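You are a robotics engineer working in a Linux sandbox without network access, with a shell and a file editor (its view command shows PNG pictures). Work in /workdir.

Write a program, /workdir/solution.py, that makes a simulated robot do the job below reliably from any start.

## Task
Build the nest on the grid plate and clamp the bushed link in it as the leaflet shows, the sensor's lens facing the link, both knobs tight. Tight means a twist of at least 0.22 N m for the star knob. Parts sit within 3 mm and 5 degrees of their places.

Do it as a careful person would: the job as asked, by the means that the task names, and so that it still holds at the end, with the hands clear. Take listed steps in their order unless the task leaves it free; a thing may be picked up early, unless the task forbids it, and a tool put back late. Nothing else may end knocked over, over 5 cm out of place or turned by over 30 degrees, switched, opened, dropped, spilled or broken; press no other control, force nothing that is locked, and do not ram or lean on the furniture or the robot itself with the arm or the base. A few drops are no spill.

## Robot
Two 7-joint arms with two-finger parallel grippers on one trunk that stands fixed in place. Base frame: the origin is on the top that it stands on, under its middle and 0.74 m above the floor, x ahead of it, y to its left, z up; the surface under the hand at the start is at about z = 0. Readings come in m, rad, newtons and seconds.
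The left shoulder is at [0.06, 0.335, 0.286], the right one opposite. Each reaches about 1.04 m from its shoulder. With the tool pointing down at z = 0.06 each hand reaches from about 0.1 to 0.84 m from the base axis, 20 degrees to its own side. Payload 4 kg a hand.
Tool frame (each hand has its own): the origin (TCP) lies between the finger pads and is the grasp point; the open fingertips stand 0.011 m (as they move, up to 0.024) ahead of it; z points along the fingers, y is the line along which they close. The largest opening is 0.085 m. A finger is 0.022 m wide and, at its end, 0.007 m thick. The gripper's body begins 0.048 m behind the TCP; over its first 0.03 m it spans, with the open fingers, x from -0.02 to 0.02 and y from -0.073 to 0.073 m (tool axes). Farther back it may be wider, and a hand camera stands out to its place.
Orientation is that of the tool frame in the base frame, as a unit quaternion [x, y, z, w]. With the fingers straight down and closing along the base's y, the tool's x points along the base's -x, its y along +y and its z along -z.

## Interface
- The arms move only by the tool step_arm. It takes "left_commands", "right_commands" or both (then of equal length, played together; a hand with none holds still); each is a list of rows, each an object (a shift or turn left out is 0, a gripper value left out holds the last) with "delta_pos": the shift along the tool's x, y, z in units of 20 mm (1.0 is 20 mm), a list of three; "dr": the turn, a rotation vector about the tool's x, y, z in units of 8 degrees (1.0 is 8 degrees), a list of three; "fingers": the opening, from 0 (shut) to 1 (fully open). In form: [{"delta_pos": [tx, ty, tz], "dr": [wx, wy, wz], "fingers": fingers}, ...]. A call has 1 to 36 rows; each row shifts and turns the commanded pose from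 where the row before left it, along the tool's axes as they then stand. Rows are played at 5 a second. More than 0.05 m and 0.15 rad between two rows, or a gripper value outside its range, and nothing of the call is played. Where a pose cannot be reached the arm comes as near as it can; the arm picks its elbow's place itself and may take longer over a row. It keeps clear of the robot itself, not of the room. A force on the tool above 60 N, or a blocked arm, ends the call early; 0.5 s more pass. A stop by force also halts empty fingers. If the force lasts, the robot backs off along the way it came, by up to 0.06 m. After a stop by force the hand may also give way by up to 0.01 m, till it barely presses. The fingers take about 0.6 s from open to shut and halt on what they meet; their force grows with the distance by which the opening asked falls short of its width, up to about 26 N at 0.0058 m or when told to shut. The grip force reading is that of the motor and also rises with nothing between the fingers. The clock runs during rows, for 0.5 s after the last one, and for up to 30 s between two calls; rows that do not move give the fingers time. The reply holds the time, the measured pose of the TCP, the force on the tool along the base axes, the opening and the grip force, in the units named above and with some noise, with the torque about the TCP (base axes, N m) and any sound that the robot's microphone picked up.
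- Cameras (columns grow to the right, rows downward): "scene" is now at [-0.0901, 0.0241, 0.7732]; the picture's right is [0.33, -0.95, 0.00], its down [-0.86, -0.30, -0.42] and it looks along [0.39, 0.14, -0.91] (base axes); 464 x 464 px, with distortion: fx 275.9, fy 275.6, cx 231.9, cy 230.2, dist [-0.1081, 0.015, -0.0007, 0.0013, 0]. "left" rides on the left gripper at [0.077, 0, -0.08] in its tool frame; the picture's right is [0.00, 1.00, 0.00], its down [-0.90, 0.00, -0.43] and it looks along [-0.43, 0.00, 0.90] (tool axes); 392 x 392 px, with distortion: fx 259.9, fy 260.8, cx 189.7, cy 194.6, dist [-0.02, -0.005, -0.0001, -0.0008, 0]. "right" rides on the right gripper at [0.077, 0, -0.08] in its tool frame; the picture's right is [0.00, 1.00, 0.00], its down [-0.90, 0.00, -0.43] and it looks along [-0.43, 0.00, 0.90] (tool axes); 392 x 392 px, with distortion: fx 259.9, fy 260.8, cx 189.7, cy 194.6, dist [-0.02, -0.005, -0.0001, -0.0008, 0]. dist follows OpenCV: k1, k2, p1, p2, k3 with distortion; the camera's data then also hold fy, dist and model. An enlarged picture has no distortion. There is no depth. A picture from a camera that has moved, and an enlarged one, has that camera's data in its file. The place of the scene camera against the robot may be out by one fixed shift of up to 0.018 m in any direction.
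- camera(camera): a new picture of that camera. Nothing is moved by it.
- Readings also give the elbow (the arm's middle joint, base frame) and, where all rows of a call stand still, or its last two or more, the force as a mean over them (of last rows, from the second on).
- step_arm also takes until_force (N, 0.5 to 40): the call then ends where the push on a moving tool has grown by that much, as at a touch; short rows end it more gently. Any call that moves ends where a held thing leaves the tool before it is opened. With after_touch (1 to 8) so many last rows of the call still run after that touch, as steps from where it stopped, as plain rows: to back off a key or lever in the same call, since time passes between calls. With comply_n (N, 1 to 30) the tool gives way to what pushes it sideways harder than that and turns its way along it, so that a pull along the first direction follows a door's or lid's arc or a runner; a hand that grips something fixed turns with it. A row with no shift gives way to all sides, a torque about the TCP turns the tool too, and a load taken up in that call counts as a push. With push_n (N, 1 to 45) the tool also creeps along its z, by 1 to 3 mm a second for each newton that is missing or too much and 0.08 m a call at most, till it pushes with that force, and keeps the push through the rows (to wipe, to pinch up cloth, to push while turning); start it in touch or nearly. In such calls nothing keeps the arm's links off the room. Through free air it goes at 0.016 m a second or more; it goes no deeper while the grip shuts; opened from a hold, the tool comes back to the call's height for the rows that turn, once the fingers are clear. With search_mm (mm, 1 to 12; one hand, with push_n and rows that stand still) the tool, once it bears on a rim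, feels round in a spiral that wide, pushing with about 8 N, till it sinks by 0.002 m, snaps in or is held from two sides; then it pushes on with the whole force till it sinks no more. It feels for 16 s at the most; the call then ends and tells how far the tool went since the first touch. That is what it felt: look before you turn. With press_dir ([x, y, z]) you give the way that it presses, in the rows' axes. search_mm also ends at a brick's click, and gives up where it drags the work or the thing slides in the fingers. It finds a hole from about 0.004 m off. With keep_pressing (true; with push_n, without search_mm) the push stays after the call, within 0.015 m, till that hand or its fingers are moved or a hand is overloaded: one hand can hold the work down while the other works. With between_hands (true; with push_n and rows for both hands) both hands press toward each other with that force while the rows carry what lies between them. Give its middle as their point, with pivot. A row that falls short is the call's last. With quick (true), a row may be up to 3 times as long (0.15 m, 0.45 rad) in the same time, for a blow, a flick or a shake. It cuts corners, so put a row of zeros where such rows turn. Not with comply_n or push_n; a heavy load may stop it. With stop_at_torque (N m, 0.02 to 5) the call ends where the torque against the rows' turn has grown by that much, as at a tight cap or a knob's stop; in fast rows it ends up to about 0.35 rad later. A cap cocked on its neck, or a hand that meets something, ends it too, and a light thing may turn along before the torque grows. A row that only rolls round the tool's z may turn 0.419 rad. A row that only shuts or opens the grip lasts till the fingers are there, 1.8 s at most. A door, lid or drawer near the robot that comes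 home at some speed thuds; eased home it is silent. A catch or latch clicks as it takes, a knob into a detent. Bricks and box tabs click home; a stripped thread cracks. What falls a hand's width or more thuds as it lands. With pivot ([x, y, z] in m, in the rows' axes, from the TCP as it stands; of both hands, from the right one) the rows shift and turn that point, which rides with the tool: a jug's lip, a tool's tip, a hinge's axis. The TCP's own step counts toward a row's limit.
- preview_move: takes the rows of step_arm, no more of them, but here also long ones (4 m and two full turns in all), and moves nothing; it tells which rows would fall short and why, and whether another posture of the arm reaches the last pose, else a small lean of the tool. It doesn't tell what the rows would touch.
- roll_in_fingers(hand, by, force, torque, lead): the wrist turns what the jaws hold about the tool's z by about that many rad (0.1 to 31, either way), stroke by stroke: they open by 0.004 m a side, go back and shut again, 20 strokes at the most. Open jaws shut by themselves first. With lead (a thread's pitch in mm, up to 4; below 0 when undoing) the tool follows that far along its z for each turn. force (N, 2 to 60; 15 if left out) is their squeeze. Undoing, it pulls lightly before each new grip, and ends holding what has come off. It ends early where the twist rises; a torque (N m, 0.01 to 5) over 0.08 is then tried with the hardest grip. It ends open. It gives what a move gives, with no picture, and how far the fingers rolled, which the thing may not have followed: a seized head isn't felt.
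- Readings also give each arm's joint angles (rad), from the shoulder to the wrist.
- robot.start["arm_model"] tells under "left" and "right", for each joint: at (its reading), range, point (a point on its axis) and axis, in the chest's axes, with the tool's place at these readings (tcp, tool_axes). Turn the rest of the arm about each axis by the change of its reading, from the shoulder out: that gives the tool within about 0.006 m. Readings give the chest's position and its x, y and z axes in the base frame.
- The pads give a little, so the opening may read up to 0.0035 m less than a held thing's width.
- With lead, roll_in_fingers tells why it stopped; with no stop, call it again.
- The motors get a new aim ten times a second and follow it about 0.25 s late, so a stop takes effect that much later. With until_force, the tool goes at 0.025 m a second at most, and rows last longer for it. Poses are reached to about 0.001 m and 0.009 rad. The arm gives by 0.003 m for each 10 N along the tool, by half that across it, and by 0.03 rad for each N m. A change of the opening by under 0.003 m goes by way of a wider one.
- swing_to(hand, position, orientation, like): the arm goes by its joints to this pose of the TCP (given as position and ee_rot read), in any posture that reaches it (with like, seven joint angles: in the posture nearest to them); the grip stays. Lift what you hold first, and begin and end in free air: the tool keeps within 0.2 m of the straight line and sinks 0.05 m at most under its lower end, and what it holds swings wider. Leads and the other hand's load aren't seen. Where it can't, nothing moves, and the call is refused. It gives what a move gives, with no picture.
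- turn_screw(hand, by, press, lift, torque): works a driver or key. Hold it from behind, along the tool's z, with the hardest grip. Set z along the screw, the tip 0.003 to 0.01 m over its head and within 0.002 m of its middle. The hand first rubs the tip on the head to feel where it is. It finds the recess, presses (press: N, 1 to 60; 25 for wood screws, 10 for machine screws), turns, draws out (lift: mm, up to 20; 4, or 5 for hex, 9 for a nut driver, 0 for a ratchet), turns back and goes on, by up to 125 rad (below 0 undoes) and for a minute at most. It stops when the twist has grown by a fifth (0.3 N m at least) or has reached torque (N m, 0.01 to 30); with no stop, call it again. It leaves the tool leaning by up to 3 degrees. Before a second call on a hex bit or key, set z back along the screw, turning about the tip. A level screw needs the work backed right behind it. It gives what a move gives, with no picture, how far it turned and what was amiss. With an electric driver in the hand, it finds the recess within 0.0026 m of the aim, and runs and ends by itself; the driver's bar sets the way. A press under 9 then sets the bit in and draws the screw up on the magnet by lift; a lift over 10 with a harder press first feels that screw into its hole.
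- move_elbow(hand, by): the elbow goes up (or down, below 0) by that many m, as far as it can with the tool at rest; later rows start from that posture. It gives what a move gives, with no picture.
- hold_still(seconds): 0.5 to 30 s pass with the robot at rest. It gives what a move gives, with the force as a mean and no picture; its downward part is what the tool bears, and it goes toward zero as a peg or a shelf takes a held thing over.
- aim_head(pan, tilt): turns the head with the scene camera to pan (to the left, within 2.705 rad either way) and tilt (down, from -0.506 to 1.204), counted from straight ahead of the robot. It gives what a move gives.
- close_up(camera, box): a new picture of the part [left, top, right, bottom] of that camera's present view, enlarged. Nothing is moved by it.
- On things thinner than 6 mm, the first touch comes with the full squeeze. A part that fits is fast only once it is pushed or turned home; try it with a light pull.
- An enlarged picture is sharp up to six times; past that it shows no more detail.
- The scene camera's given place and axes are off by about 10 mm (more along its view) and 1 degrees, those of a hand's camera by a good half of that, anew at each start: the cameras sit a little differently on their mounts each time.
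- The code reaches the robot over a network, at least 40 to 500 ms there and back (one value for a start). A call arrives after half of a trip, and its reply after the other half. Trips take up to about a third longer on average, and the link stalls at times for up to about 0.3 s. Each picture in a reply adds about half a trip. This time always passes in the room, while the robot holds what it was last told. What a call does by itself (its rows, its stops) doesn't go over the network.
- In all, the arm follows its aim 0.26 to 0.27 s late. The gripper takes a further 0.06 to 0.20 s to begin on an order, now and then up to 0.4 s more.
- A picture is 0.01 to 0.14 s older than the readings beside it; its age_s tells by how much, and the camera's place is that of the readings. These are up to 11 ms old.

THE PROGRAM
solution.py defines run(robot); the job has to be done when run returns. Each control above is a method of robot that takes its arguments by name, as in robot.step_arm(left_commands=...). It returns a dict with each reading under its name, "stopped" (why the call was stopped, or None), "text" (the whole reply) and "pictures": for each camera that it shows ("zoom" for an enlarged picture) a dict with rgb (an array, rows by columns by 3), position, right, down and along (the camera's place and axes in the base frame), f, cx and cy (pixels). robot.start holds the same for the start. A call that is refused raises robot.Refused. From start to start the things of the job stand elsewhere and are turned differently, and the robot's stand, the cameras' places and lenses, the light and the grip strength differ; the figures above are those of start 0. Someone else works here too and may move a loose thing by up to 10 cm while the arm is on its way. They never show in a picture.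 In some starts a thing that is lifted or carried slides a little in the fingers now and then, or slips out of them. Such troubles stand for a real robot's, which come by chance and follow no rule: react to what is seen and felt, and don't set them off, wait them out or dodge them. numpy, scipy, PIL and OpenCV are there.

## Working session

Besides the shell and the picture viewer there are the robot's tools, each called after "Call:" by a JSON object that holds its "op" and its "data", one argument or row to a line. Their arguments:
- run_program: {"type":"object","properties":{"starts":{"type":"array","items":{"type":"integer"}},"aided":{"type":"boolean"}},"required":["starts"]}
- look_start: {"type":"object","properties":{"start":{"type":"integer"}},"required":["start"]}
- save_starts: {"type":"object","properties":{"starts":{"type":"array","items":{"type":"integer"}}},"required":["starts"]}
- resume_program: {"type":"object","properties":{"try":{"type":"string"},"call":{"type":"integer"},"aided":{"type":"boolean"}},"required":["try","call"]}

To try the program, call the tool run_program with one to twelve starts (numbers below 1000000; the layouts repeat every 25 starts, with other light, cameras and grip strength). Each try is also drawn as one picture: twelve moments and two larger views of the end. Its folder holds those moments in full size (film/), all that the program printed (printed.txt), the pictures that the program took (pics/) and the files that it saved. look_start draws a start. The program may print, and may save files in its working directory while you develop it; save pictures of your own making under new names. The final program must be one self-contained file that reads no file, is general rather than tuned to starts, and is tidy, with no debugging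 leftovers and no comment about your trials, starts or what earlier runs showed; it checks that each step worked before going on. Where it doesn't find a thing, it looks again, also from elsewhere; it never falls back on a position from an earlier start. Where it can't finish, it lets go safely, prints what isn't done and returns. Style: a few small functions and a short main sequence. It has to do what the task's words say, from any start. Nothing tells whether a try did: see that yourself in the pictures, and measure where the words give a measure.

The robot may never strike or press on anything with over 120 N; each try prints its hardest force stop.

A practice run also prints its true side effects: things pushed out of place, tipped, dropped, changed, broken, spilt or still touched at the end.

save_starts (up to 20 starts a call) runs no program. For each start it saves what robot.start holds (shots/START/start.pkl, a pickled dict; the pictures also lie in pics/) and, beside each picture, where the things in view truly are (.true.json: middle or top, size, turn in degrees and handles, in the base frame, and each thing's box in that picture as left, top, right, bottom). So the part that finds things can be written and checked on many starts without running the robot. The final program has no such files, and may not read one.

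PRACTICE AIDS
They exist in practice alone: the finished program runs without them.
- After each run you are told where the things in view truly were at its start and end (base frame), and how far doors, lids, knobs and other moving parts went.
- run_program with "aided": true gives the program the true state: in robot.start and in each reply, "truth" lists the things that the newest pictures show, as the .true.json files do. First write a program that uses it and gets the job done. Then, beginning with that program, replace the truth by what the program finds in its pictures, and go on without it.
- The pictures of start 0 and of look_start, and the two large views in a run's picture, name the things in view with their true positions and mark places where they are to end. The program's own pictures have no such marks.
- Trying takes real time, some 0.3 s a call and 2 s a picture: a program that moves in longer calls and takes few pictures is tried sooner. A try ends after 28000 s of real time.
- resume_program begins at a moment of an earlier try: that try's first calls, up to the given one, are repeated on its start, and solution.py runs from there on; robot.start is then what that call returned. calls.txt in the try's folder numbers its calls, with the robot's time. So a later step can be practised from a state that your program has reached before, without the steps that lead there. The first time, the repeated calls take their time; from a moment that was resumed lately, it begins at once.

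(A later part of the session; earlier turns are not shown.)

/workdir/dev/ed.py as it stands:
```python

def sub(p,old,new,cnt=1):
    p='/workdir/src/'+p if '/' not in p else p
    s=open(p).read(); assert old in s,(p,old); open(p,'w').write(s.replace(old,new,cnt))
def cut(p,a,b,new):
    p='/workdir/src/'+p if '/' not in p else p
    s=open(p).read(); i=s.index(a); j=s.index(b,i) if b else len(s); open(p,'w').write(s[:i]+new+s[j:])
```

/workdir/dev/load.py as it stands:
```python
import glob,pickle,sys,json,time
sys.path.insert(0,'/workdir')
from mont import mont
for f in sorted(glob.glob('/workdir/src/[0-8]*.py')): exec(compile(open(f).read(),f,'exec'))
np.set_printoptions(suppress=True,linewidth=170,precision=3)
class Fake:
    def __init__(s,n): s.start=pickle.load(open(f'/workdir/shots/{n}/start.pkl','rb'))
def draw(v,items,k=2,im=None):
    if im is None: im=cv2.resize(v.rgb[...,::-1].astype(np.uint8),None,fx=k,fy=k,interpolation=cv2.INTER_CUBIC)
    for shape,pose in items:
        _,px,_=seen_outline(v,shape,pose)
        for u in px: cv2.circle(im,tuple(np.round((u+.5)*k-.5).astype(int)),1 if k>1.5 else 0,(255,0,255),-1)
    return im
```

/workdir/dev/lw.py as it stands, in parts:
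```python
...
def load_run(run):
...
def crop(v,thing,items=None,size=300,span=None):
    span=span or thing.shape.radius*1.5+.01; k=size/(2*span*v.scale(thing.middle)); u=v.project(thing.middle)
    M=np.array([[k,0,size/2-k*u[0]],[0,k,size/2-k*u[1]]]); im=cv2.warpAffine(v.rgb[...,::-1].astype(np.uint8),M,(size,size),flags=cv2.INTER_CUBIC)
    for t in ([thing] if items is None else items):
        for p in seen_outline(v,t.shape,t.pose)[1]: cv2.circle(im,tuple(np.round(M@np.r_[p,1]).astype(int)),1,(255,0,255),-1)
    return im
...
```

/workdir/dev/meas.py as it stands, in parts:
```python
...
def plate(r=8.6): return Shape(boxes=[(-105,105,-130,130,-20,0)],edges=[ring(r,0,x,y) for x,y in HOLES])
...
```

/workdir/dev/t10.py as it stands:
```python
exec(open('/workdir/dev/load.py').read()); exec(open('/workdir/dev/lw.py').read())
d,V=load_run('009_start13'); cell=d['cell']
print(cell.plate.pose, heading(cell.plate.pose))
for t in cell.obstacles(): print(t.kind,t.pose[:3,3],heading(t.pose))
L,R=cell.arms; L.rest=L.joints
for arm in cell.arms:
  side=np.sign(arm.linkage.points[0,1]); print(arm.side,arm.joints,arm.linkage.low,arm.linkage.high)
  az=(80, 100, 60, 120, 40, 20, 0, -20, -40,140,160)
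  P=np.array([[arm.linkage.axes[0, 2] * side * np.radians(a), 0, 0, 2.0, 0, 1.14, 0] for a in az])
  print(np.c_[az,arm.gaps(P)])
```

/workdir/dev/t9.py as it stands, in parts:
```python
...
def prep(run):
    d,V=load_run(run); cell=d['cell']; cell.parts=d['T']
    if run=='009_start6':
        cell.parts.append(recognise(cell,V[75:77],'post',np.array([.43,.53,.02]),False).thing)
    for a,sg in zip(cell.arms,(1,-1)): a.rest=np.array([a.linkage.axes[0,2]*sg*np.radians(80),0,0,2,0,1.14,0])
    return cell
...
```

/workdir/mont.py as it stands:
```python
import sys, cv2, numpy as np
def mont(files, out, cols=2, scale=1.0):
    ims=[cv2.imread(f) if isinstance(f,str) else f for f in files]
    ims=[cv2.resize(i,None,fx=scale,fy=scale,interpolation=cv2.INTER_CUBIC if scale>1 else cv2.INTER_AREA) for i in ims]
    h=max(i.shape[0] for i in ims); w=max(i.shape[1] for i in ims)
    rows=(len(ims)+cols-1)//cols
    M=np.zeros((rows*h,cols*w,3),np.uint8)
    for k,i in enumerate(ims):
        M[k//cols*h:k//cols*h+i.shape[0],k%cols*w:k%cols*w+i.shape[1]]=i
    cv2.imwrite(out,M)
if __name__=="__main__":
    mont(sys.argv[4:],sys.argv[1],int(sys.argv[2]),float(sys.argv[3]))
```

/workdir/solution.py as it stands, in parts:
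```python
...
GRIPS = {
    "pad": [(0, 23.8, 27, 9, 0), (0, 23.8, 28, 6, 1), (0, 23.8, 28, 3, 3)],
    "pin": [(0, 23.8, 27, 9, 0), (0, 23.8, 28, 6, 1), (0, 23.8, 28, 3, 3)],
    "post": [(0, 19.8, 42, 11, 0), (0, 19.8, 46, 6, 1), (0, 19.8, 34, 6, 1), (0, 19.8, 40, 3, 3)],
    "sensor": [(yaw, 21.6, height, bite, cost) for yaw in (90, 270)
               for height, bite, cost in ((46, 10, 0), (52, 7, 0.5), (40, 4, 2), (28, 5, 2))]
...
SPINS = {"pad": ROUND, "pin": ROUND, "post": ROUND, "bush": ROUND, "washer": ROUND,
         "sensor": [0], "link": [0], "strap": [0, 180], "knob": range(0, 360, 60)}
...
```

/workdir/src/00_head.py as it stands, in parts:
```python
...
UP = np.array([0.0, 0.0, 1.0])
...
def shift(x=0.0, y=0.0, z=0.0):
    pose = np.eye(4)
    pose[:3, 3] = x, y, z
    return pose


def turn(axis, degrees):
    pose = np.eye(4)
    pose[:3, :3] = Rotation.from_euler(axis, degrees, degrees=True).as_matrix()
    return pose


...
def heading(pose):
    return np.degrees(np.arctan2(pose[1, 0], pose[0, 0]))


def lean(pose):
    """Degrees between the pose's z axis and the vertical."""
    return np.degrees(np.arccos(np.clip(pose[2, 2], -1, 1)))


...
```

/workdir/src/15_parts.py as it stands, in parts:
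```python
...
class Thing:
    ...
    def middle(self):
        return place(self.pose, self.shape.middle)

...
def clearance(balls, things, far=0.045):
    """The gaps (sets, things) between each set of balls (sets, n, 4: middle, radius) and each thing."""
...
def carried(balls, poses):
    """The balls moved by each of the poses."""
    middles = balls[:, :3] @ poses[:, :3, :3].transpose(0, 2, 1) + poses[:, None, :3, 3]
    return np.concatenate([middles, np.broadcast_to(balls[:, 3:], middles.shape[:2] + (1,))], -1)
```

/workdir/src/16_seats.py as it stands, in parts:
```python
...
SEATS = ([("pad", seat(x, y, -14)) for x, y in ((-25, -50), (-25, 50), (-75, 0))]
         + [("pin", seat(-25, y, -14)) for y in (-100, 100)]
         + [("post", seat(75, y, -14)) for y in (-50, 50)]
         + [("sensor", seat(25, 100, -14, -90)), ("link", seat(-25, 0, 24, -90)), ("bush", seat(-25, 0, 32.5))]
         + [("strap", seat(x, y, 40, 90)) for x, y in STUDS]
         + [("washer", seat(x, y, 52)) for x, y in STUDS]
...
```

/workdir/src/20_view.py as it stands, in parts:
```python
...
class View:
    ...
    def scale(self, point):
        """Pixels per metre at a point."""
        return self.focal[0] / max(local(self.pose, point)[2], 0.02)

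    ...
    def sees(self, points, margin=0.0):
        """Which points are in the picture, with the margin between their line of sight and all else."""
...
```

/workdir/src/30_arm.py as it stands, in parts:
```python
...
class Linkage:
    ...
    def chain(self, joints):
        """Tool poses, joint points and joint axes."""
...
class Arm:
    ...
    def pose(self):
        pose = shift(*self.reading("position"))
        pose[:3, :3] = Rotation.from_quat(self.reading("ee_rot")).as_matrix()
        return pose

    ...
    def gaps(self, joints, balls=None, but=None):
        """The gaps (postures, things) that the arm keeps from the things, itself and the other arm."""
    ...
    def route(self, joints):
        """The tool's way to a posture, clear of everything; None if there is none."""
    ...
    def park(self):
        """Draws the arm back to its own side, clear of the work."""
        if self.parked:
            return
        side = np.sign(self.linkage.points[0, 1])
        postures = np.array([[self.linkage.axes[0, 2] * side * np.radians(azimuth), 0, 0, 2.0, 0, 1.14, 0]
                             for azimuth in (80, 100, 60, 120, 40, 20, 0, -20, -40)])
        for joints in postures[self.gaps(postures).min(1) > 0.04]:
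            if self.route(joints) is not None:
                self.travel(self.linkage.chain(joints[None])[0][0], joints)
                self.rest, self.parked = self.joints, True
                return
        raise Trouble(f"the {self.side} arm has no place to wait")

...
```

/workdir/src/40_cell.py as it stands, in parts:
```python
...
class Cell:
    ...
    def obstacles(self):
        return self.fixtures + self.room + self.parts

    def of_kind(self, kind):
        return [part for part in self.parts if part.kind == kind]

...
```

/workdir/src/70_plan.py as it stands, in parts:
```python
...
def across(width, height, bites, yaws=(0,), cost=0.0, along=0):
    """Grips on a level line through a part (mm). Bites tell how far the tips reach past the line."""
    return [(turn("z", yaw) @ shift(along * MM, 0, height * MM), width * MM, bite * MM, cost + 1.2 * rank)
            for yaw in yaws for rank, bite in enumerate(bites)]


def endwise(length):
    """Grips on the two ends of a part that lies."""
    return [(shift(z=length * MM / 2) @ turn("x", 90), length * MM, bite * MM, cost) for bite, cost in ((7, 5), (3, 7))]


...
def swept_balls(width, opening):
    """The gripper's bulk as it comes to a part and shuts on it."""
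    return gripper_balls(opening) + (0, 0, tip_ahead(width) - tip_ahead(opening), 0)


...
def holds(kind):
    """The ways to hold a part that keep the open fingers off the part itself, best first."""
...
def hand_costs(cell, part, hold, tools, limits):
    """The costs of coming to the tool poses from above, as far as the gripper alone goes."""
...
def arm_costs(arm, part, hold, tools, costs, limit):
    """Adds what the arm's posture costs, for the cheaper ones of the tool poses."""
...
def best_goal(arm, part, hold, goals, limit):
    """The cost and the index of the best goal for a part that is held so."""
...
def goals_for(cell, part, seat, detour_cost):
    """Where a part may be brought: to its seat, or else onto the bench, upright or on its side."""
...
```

View /workdir/runs/009_start13/film.png

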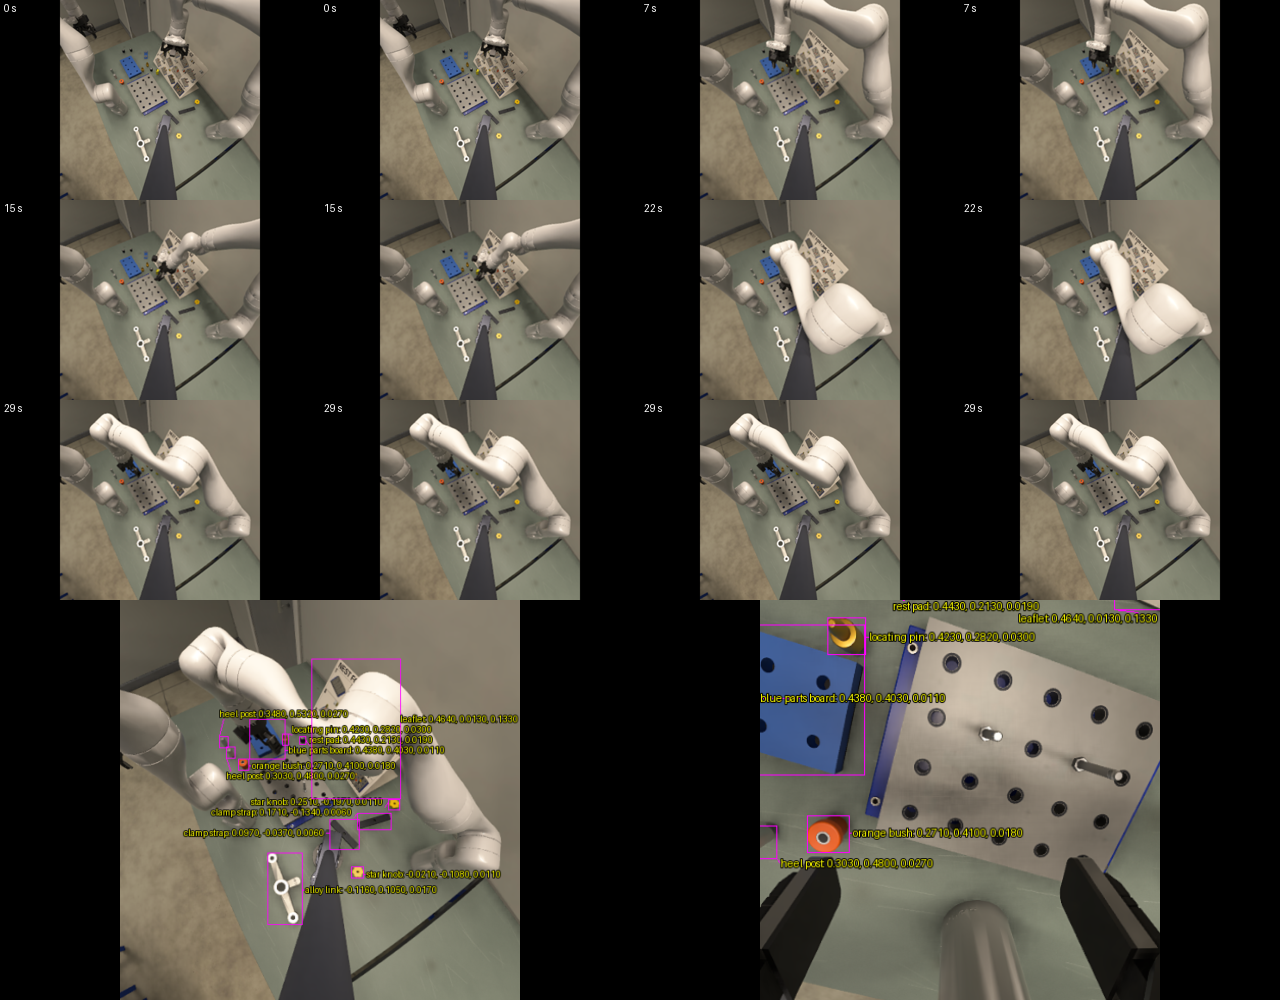

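```bash
cd /workdir && python3 - <<'E'
exec(open('dev/ed.py').read())
sub('30_arm.py','''        postures = np.array([[self.linkage.axes[0, 2] * side * np.radians(azimuth), 0, 0, 2.0, 0, 1.14, 0]
                             for azimuth in (80, 100, 60, 120, 40, 20, 0, -20, -40)])
''','''        postures = np.array([[self.linkage.axes[0, 2] * side * np.radians(azimuth), back, 0, elbow, 0, np.pi - back - elbow, 0]
                             for azimuth in (80, 100, 60, 120, 40, 20, 0, -20, -40, -50, -60, -75)
                             for back, elbow in ((0, 2.0), (-0.35, 2.15))])
''')
E
cat >> dev/t10.py <<'E'
arm=R; side=-1
az=[(a,b,e) for a in (80, 100, 60, 120, 40, 20, 0, -20, -40, -50, -60, -75) for b,e in ((0, 2.0), (-0.35, 2.15))]
P=np.array([[arm.linkage.axes[0, 2] * side * np.radians(a), b, 0, e, 0, np.pi-b-e, 0] for a,b,e in az])
print(np.c_[az,arm.gaps(P).min(1),arm.linkage.chain(P)[0][:,:3,3]], [arm.route(p) is not None for p in P[-8:]])
E
OMP_NUM_THREADS=1 python3 dev/t10.py | tail -26
cat > dev/t11.py <<'E'
exec(open('/workdir/dev/t9.py').read().split("if __name__")[0])
run=sys.argv[1]; kind=sys.argv[2]
cell=prep(run)
p=[p for p in cell.of_kind(kind) if not p.upright][0]; print(p.middle,lean(p.pose),p.pose[:3,2])
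for t in cell.parts: print(' ',t.kind,t.middle,round(lean(t.pose)),round(heading(t.pose)))
seat=cell.plate.pose@[s for k,s in SEATS if k==kind][0]
g=goals_for(cell,p,seat,12)
spins=np.array([turn('z',s) for s in SPINS[kind]])
for hold in holds(kind):
    tools=p.pose@spins@hold.pose
    hand=hand_costs(cell,p,hold,tools,70)
    if hand.min()<70:
        r=[]
        for arm in cell.arms:
            st=arm_costs(arm,p,hold,tools,hand,70); 
            if st.min()<70:
                c,i=best_goal(arm,p,hold,g,70); r.append('%s start %.1f end %.1f %s'%(arm.side,st.min(),c,'seat' if i<g.seats else 'stage%.0f'%lean(g.poses[i])))
        hg=hand_costs(cell,p,hold,g.poses[:g.seats]@hold.pose,70)
        print('hold c%.1f tilt %d w%.0f+%.0f'%(hold.cost,hold.tilt,hold.width*1000,(hold.opening-hold.width)*1000),hold.pose[:3,3]*1000,'hand %.1f handgoal %.1f'%(hand.min(),hg.min()),r)
E
OMP_NUM_THREADS=1 python3 dev/t11.py 009_start10 pin | head -90
```

```text
 [140.      0.045   0.045   0.045   0.045   0.045   0.045   0.045   0.045   0.045   0.045   0.166   0.522]
 [160.      0.045   0.045   0.045   0.045   0.045   0.045   0.045   0.045   0.045   0.045   0.166   0.521]]
[[ 80.      0.      2.     -0.217   0.111  -0.611   0.266]
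 [ 80.     -0.35    2.15   -0.116   0.089  -0.489   0.3  ]
 [100.      0.      2.     -0.139   0.011  -0.612   0.266]
 [100.     -0.35    2.15   -0.068   0.033  -0.49    0.3  ]
 [ 60.      0.      2.     -0.269   0.204  -0.577   0.266]
 [ 60.     -0.35    2.15   -0.149   0.142  -0.47    0.3  ]
 [120.      0.      2.     -0.038  -0.082  -0.578   0.266]
 [120.     -0.35    2.15   -0.006  -0.02   -0.471   0.3  ]
 [ 40.      0.      2.     -0.28    0.28   -0.513   0.266]
 [ 40.     -0.35    2.15   -0.156   0.185  -0.433   0.3  ]
 [ 20.      0.      2.     -0.247   0.329  -0.427   0.266]
 [ 20.     -0.35    2.15   -0.134   0.212  -0.384   0.3  ]
 [  0.      0.      2.     -0.181   0.346  -0.329   0.266]
 [  0.     -0.35    2.15   -0.093   0.222  -0.329   0.3  ]
 [-20.      0.      2.     -0.088   0.328  -0.231   0.266]
 [-20.     -0.35    2.15   -0.035   0.211  -0.273   0.3  ]
 [-40.      0.      2.      0.012   0.278  -0.145   0.266]
 [-40.     -0.35    2.15    0.023   0.183  -0.225   0.3  ]
 [-50.      0.      2.      0.03    0.242  -0.11    0.266]
 [-50.     -0.35    2.15    0.038   0.163  -0.205   0.3  ]
 [-60.      0.      2.      0.045   0.202  -0.082   0.266]
 [-60.     -0.35    2.15    0.013   0.14   -0.189   0.3  ]
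 [-75.      0.      2.      0.045   0.132  -0.054   0.266]
 [-75.     -0.35    2.15   -0.021   0.1    -0.173   0.3  ]] [True, True, True, True, True, True, True, True]
[0.216 0.434 0.011] 90.73932904633449 [-0.997 -0.073 -0.013]
  board [0.325 0.495 0.011] 0 90
  sensor [0.448 0.293 0.03 ] 0 96
  pin [0.347 0.356 0.03 ] 0 0
  pad [0.474 0.41  0.019] 0 0
  pad [0.456 0.354 0.019] 0 0
  post [0.415 0.417 0.027] 0 0
  strap [0.129 0.166 0.006] 0 21
  strap [ 0.46  -0.019  0.006] 0 174
  knob [ 0.522 -0.142  0.011] 0 41
  link [ 0.249 -0.144  0.017] 0 -89
  knob [ 0.353 -0.304  0.011] 0 37
  post [0.159 0.538 0.027] 0 0
  bush [0.271 0.685 0.017] 0 0
  stand [0.484 0.554 0.005] 0 81
  washer [0.483 0.54  0.006] 0 0
  pad [0.205 0.529 0.019] 0 0
  washer [0.489 0.598 0.006] 0 0
  pin [0.216 0.434 0.011] 91 -176
hold c0.9 tilt -90 w24+10 [-15.343   0.     27.   ] hand 1.9 handgoal inf []
hold c0.9 tilt 90 w24+10 [15.343  0.    27.   ] hand 1.9 handgoal inf []
hold c1.9 tilt -70 w24+10 [-17.237   0.     33.274] hand 3.9 handgoal inf []
hold c2.0 tilt -80 w24+10 [-18.064   0.     30.185] hand 1.0 handgoal inf []
hold c2.0 tilt 80 w24+10 [18.064  0.    30.185] hand 1.0 handgoal inf []
hold c2.1 tilt -90 w24+10 [-18.343   0.     27.   ] hand 0.4 handgoal inf []
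hold c2.1 tilt 90 w24+10 [18.343  0.    27.   ] hand 0.4 handgoal inf []
hold c2.2 tilt -100 w24+10 [-18.064   0.     23.815] hand 0.9 handgoal inf []
hold c2.2 tilt 100 w24+10 [18.064  0.    23.815] hand 0.9 handgoal inf []
hold c2.3 tilt -80 w24+10 [-15.978   0.     24.74 ] hand 4.7 handgoal inf []
hold c2.3 tilt 80 w24+10 [15.978  0.    24.74 ] hand 4.7 handgoal inf []
hold c2.3 tilt -110 w24+10 [-17.237   0.     20.726] hand 2.5 handgoal inf ['left start 3.0 end 25.8 stage90']
hold c2.3 tilt 110 w24+10 [17.237  0.    20.726] hand 2.5 handgoal inf []
hold c2.4 tilt -90 w24+10 [-15.343   0.     22.   ] hand 1.8 handgoal inf []
hold c2.4 tilt -90 w24+10 [-15.343   0.     32.   ] hand 2.0 handgoal inf []
hold c2.4 tilt 90 w24+10 [15.343  0.    32.   ] hand 2.0 handgoal inf []
hold c2.4 tilt 90 w24+10 [15.343  0.    22.   ] hand 1.8 handgoal inf []
hold c2.4 tilt -90 w24+5 [-15.343   0.     27.   ] hand 1.9 handgoal inf []
hold c2.4 tilt 90 w24+5 [15.343  0.    27.   ] hand 1.9 handgoal inf []
hold c2.5 tilt -100 w24+10 [-15.978   0.     29.26 ] hand 4.0 handgoal inf []
hold c2.5 tilt 100 w24+10 [15.978  0.    29.26 ] hand 4.0 handgoal inf []
hold c3.1 tilt -70 w24+10 [-20.056   0.     34.3  ] hand 2.0 handgoal inf []
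hold c3.2 tilt -80 w24+10 [-21.018   0.     30.706] hand 0.4 handgoal inf []
hold c3.2 tilt 80 w24+10 [21.018  0.    30.706] hand 0.4 handgoal inf []
hold c3.3 tilt -90 w24+10 [-21.343   0.     27.   ] hand 0.2 handgoal inf ['right start 4.1 end 27.0 stage90']
hold c3.3 tilt 90 w24+10 [21.343  0.    27.   ] hand 0.2 handgoal inf ['right start 4.5 end 27.2 stage90']
hold c3.4 tilt -100 w24+10 [-21.018   0.     23.294] hand 0.3 handgoal inf []
hold c3.4 tilt 100 w24+10 [21.018  0.    23.294] hand 0.3 handgoal inf []
hold c3.4 tilt -70 w24+10 [-18.947   0.     28.575] hand 1.5 handgoal inf []
hold c3.4 tilt 70 w24+10 [18.947  0.    28.575] hand 2.9 handgoal inf []
hold c3.4 tilt -70 w24+5 [-17.237   0.     33.274] hand 3.9 handgoal inf []
hold c3.5 tilt -80 w24+10 [-18.932   0.     25.261] hand 0.7 handgoal inf []
hold c3.5 tilt -80 w24+10 [-17.196   0.     35.109] hand 1.7 handgoal inf []
hold c3.5 tilt 80 w24+10 [17.196  0.    35.109] hand 1.7 handgoal inf []
hold c3.5 tilt 80 w24+10 [18.932  0.    25.261] hand 0.7 handgoal inf []
hold c3.5 tilt -80 w24+5 [-18.064   0.     30.185] hand 1.0 handgoal inf []
hold c3.5 tilt 80 w24+5 [18.064  0.    30.185] hand 1.0 handgoal inf []
hold c3.5 tilt -110 w24+10 [-20.056   0.     19.7  ] hand 0.8 handgoal inf ['left start 1.2 end 24.9 stage90']
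hold c3.5 tilt 110 w24+10 [20.056  0.    19.7  ] hand 0.8 handgoal inf []
hold c3.6 tilt -120 w24+10 [-18.483   0.     16.329] hand 1.6 handgoal inf ['left start 1.9 end 25.5 stage90']
hold c3.6 tilt 120 w24+10 [18.483  0.    16.329] hand 1.6 handgoal inf []
hold c3.6 tilt -90 w24+10 [-18.343   0.     22.   ] hand 0.4 handgoal inf []
hold c3.6 tilt -90 w24+10 [-18.343   0.     32.   ] hand 0.4 handgoal inf []
hold c3.6 tilt 90 w24+10 [18.343  0.    32.   ] hand 0.4 handgoal inf []
hold c3.6 tilt 90 w24+10 [18.343  0.    22.   ] hand 0.4 handgoal inf []
hold c3.6 tilt -90 w24+5 [-18.343   0.     27.   ] hand 0.4 handgoal inf []
hold c3.6 tilt 90 w24+5 [18.343  0.    27.   ] hand 0.4 handgoal inf []
hold c3.7 tilt -100 w24+10 [-17.196   0.     18.891] hand 1.3 handgoal inf []
hold c3.7 tilt -100 w24+10 [-18.932   0.     28.739] hand 0.6 handgoal inf []
hold c3.7 tilt 100 w24+10 [18.932  0.    28.739] hand 0.6 handgoal inf []
hold c3.7 tilt 100 w24+10 [17.196  0.    18.891] hand 1.3 handgoal inf []
hold c3.7 tilt -100 w24+5 [-18.064   0.     23.815] hand 0.9 handgoal inf []
hold c3.7 tilt 100 w24+5 [18.064  0.    23.815] hand 0.9 handgoal inf []
hold c3.7 tilt -130 w24+10 [-16.349   0.     13.281] hand 7.5 handgoal inf []
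hold c3.7 tilt 130 w24+10 [16.349  0.    13.281] hand 3.6 handgoal inf []
hold c3.7 tilt -70 w24+10 [-19.116   0.     25.958] hand 1.3 handgoal inf []
hold c3.7 tilt 70 w24+10 [19.116  0.    25.958] hand 1.8 handgoal inf []
hold c3.8 tilt -80 w24+5 [-15.978   0.     24.74 ] hand 4.7 handgoal inf []
hold c3.8 tilt 80 w24+5 [15.978  0.    24.74 ] hand 4.7 handgoal inf []
hold c3.8 tilt 140 w24+10 [13.719  0.    10.651] hand 11.2 handgoal inf []
hold c3.8 tilt -80 w24+10 [-20.034   0.     22.532] hand 0.5 handgoal inf []
hold c3.8 tilt 80 w24+10 [20.034  0.    22.532] hand 0.5 handgoal inf []
hold c3.8 tilt -110 w24+10 [-18.947   0.     25.425] hand 1.1 handgoal inf ['left start 1.7 end 25.0 stage90']
hold c3.8 tilt 110 w24+10 [18.947  0.    25.425] hand 1.1 handgoal inf []
hold c3.8 tilt -110 w24+5 [-17.237   0.     20.726] hand 2.5 handgoal inf ['left start 3.0 end 25.8 stage90']
hold c3.8 tilt 110 w24+5 [17.237  0.    20.726] hand 2.5 handgoal inf []
hold c3.9 tilt -90 w24+5 [-15.343   0.     22.   ] hand 1.8 handgoal inf []
hold c3.9 tilt -90 w24+5 [-15.343   0.     32.   ] hand 2.0 handgoal inf []
hold c3.9 tilt 90 w24+5 [15.343  0.    32.   ] hand 2.0 handgoal inf []
hold c3.9 tilt 90 w24+5 [15.343  0.    22.   ] hand 1.8 handgoal inf []
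hold c3.9 tilt -90 w24+10 [-20.343   0.     19.   ] hand 0.2 handgoal inf ['right start 8.8 end 27.0 stage90']Traceback (most recent call last):
  File "/workdir/dev/t11.py", line 19, in <module>
    print('hold c%.1f tilt %d w%.0f+%.0f'%(hold.cost,hold.tilt,hold.width*1000,(hold.opening-hold.width)*1000),hold.pose[:3,3]*1000,'hand %.1f handgoal %.1f'%(hand.min(),hg.min()),r)
    ~~~~~^^^^^^^^^^^^^^^^^^^^^^^^^^^^^^^^^^^^^^^^^^^^^^^^^^^^^^^^^^^^^^^^^^^^^^^^^^^^^^^^^^^^^^^^^^^^^^^^^^^^^^^^^^^^^^^^^^^^^^^^^^^^^^^^^^^^^^^^^^^^^^^^^^^^^^^^^^^^^^^^^^^^^^^^^^^^^
BrokenPipeError: [Errno 32] Broken pipe
```

```bash
cd /workdir && cat > dev/t12.py <<'E'
exec(open('/workdir/dev/load.py').read()); exec(open('/workdir/dev/lw.py').read())
ims=[]
for run in ('009_start7','009_start8'):
    d,V=load_run(run); cell=d['cell']; cell.parts=d['T']
    p=cell.of_kind('sensor')[0]; print(run,p.middle,p.pose[:3,:3].T, cell.plate.pose[:3,3]); b=cell.of_kind('board')[0]; print(b.middle,heading(b.pose))
    for t in cell.parts:
        if np.linalg.norm(t.middle-p.middle)<.15: print('  near',t.kind,t.middle)
    c=[v for v in V if v.tag=='inspect' and v.sees(p.middle[None]+.02*UP)[0] ]
    c=sorted(c,key=lambda v:-v.scale(p.middle))[:3]
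    for v in c: ims.append(crop(v,p,size=400,span=.07))
    while len(ims)%3: ims.append(np.zeros((400,400,3),np.uint8))
cv2.imwrite('v/a.png',np.vstack([np.hstack(ims[i:i+3]) for i in range(0,len(ims),3)]))
E
OMP_NUM_THREADS=1 python3 dev/t12.py
```

```text
009_start7 [0.274 0.318 0.016] [[ 0.346  0.876 -0.335]
 [-0.008  0.36   0.933]
 [ 0.938 -0.32   0.132]] [0.28  0.15  0.032]
[0.276 0.445 0.011] 89.93101919831531
  near board [0.276 0.445 0.011]
  near pad [0.169 0.375 0.019]
  near sensor [0.274 0.318 0.016]
009_start8 [0.324 0.363 0.021] [[ 0.745  0.381  0.548]
 [-0.666  0.38   0.641]
 [ 0.036 -0.843  0.537]] [0.33  0.2   0.032]
[0.341 0.5   0.011] 92.14390200286074
  near board [0.341 0.5   0.011]
  near post [0.473 0.345 0.027]
  near pad [0.194 0.33  0.019]
  near sensor [0.324 0.363 0.021]
```

View /workdir/v/a.png

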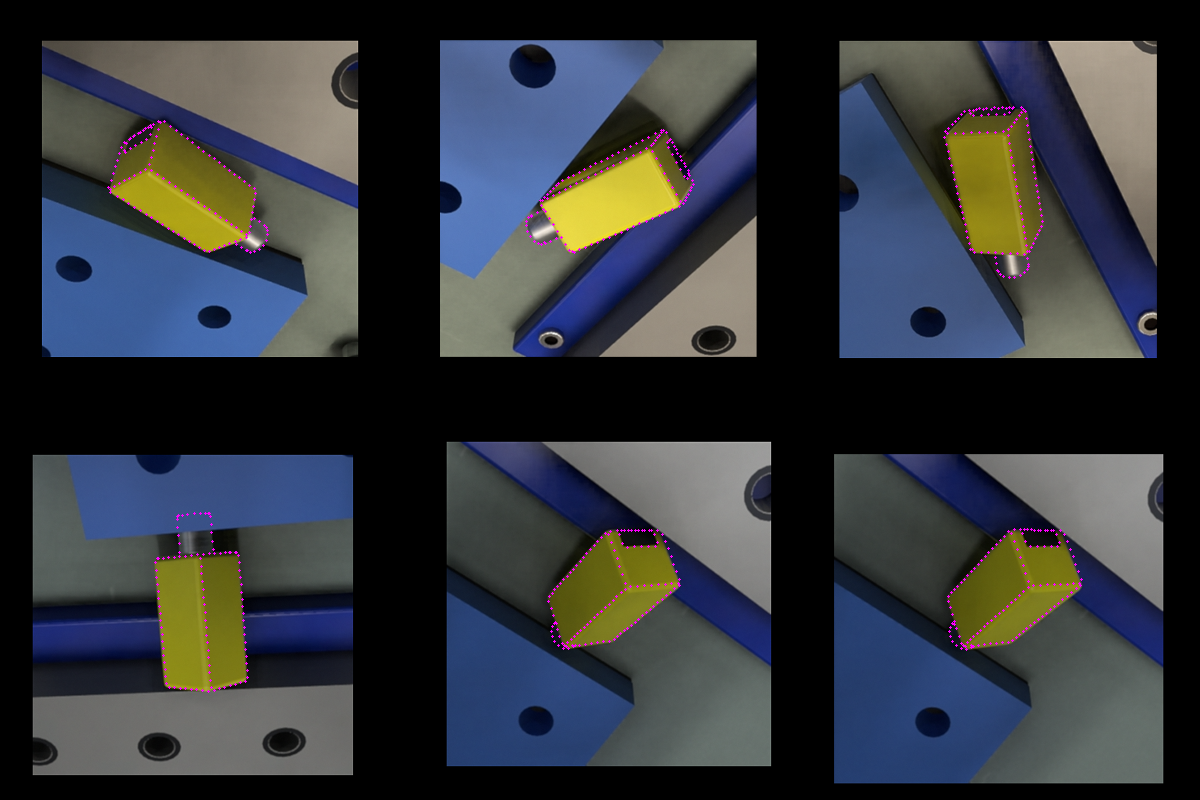

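```bash
cd /workdir && cat > dev/t13.py <<'E'
exec(open('/workdir/dev/t9.py').read().split("if __name__")[0])
wid=lambda a:21.6*abs(np.sin(np.radians(a)))+19.8*abs(np.cos(np.radians(a)))
GRIPS['sensor']=[g for a in range(0,360,15) for h in (54,48,38,28) for g in across(wid(a),h,(9,6,3),(a,))]+endwise(60)
t0=time.time(); H=holds('sensor'); print(len(H),time.time()-t0)
for run in ('009_start7','009_start8'):
    cell=prep(run); p=cell.of_kind('sensor')[0]
    things=[t for t in cell.obstacles() if t is not p]; res=[]
    for hold in H:
        tool=p.pose@hold.pose
        if tool[2,2]>-.4: continue
        balls=swept_balls(hold.width,hold.opening)
        g=clearance(carried(balls,np.array([shift(z=h)@tool for h in (0,.012,.03)])),things,.02).min(0)
        res.append((g.min(),things[g.argmin()].kind,hold,tool))
    res.sort(key=lambda r:-r[0]); seen=set(); print(run,time.time()-t0)
    for g,k,h,tool in res:
        yaw=round(np.degrees(np.arctan2(-h.pose[0,1],h.pose[1,1])))
        if (yaw,h.width) in seen: continue
        seen.add((yaw,h.width))
        print('gap %.1f %s yaw %d tilt %d w%.1f+%.0f'%(g*1000,k,yaw,h.tilt,h.width*1000,(h.opening-h.width)*1000),h.pose[:3,3]*1000,'z',tool[:3,2],'yz %.2f'%tool[2,1],'hand %.1f'%hand_costs(cell,p,h,tool[None],70)[0])
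        if len(seen)>13: break
E
OMP_NUM_THREADS=1 python3 dev/t13.py
```

```text
62640 4.724629640579224
009_start7 50.65916633605957
gap -0.4 board yaw -90 tilt -60 w21.6+5 [ 0.    16.081 69.058] z [-0.462 -0.152 -0.874] yz -0.33 hand inf
gap -0.4 board yaw 90 tilt 60 w21.6+5 [ 0.    16.081 69.058] z [-0.462 -0.152 -0.874] yz 0.33 hand inf
gap -0.5 board yaw 105 tilt 60 w26.0+5 [-5.401 20.157 60.275] z [-0.384  0.055 -0.921] yz 0.08 hand inf
gap -0.5 board yaw -75 tilt -60 w26.0+5 [-5.401 20.157 60.275] z [-0.384  0.055 -0.921] yz -0.08 hand inf
gap -0.7 board yaw 0 tilt -150 w60.0+5 [-12.44   11.546  30.   ] z [ 0.18   0.126 -0.975] yz 0.13 hand inf
gap -2.3 plate yaw 120 tilt 80 w28.6+5 [-10.786  18.681  52.726] z [ 0.015  0.18  -0.984] yz -0.18 hand inf
gap -2.3 plate yaw -60 tilt -80 w28.6+5 [-10.786  18.681  52.726] z [ 0.015  0.18  -0.984] yz 0.18 hand inf
gap -2.7 board yaw -105 tilt -60 w26.0+5 [ 4.107 15.327 68.935] z [-0.54  -0.337 -0.771] yz -0.56 hand inf
gap -2.7 board yaw 75 tilt 60 w26.0+5 [ 4.107 15.327 68.935] z [-0.54  -0.337 -0.771] yz 0.56 hand inf
gap -4.2 plate yaw 135 tilt 80 w29.3+5 [-13.127  13.127  26.196] z [ 0.084  0.415 -0.906] yz -0.42 hand inf
gap -4.2 plate yaw -45 tilt -80 w29.3+5 [-13.127  13.127  26.196] z [ 0.084  0.415 -0.906] yz 0.42 hand inf
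gap -6.8 board yaw 60 tilt 50 w28.6+5 [ 8.052 13.946 67.513] z [-0.73  -0.369 -0.575] yz 0.76 hand inf
gap -6.8 board yaw -120 tilt -50 w28.6+5 [ 8.052 13.946 67.513] z [-0.73  -0.369 -0.575] yz -0.76 hand inf
gap -12.0 plate yaw -30 tilt -80 w27.9+5 [-18.724  10.81   52.735] z [ 0.137  0.626 -0.768] yz 0.64 hand inf
009_start8 113.79693698883057
gap 12.1 plate yaw 45 tilt 60 w29.3+5 [14.609 14.609 54.155] z [-0.066 -0.045 -0.997] yz 0.07 hand 0.1
gap 12.1 plate yaw -135 tilt -60 w29.3+5 [14.609 14.609 54.155] z [-0.066 -0.045 -0.997] yz -0.07 hand 0.1
gap 8.5 plate yaw 60 tilt 70 w28.6+5 [10.732 18.589 50.492] z [ 0.18  -0.2   -0.963] yz -0.15 hand 0.6
gap 8.5 plate yaw -120 tilt -70 w28.6+5 [10.732 18.589 50.492] z [ 0.18  -0.2   -0.963] yz 0.15 hand 0.6
gap 7.3 plate yaw -150 tilt -60 w27.9+5 [17.969 10.375 54.206] z [-0.288 -0.029 -0.957] yz -0.28 hand 1.3
gap 7.3 plate yaw 30 tilt 60 w27.9+5 [17.969 10.375 54.206] z [-0.288 -0.029 -0.957] yz 0.28 hand 1.3
gap 4.4 plate yaw 75 tilt 60 w26.0+5 [ 5.401 20.157 54.275] z [ 0.373  0.018 -0.928] yz -0.36 hand 2.4
gap 4.4 plate yaw -105 tilt -60 w26.0+5 [ 5.401 20.157 54.275] z [ 0.373  0.018 -0.928] yz 0.36 hand 2.4
gap 3.4 plate yaw 15 tilt 60 w24.7+5 [20.224  5.419 54.315] z [-0.492  0.018 -0.871] yz 0.48 hand 4.1
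gap 3.4 plate yaw -165 tilt -60 w24.7+5 [20.224  5.419 54.315] z [-0.492  0.018 -0.871] yz -0.48 hand 4.1
gap 0.7 plate yaw 0 tilt 60 w19.8+5 [21.147  0.    54.436] z [-0.663  0.092 -0.743] yz 0.64 hand 14.3
gap 0.7 plate yaw 180 tilt -60 w19.8+5 [21.147 -0.    54.436] z [-0.663  0.092 -0.743] yz -0.64 hand 14.2
gap 0.2 plate yaw 90 tilt 100 w21.6+5 [ 0.    21.998 29.198] z [ 0.663 -0.521 -0.538] yz -0.55 hand inf
gap 0.2 plate yaw -90 tilt -100 w21.6+5 [ 0.    21.998 29.198] z [ 0.663 -0.521 -0.538] yz 0.55 hand inf
```

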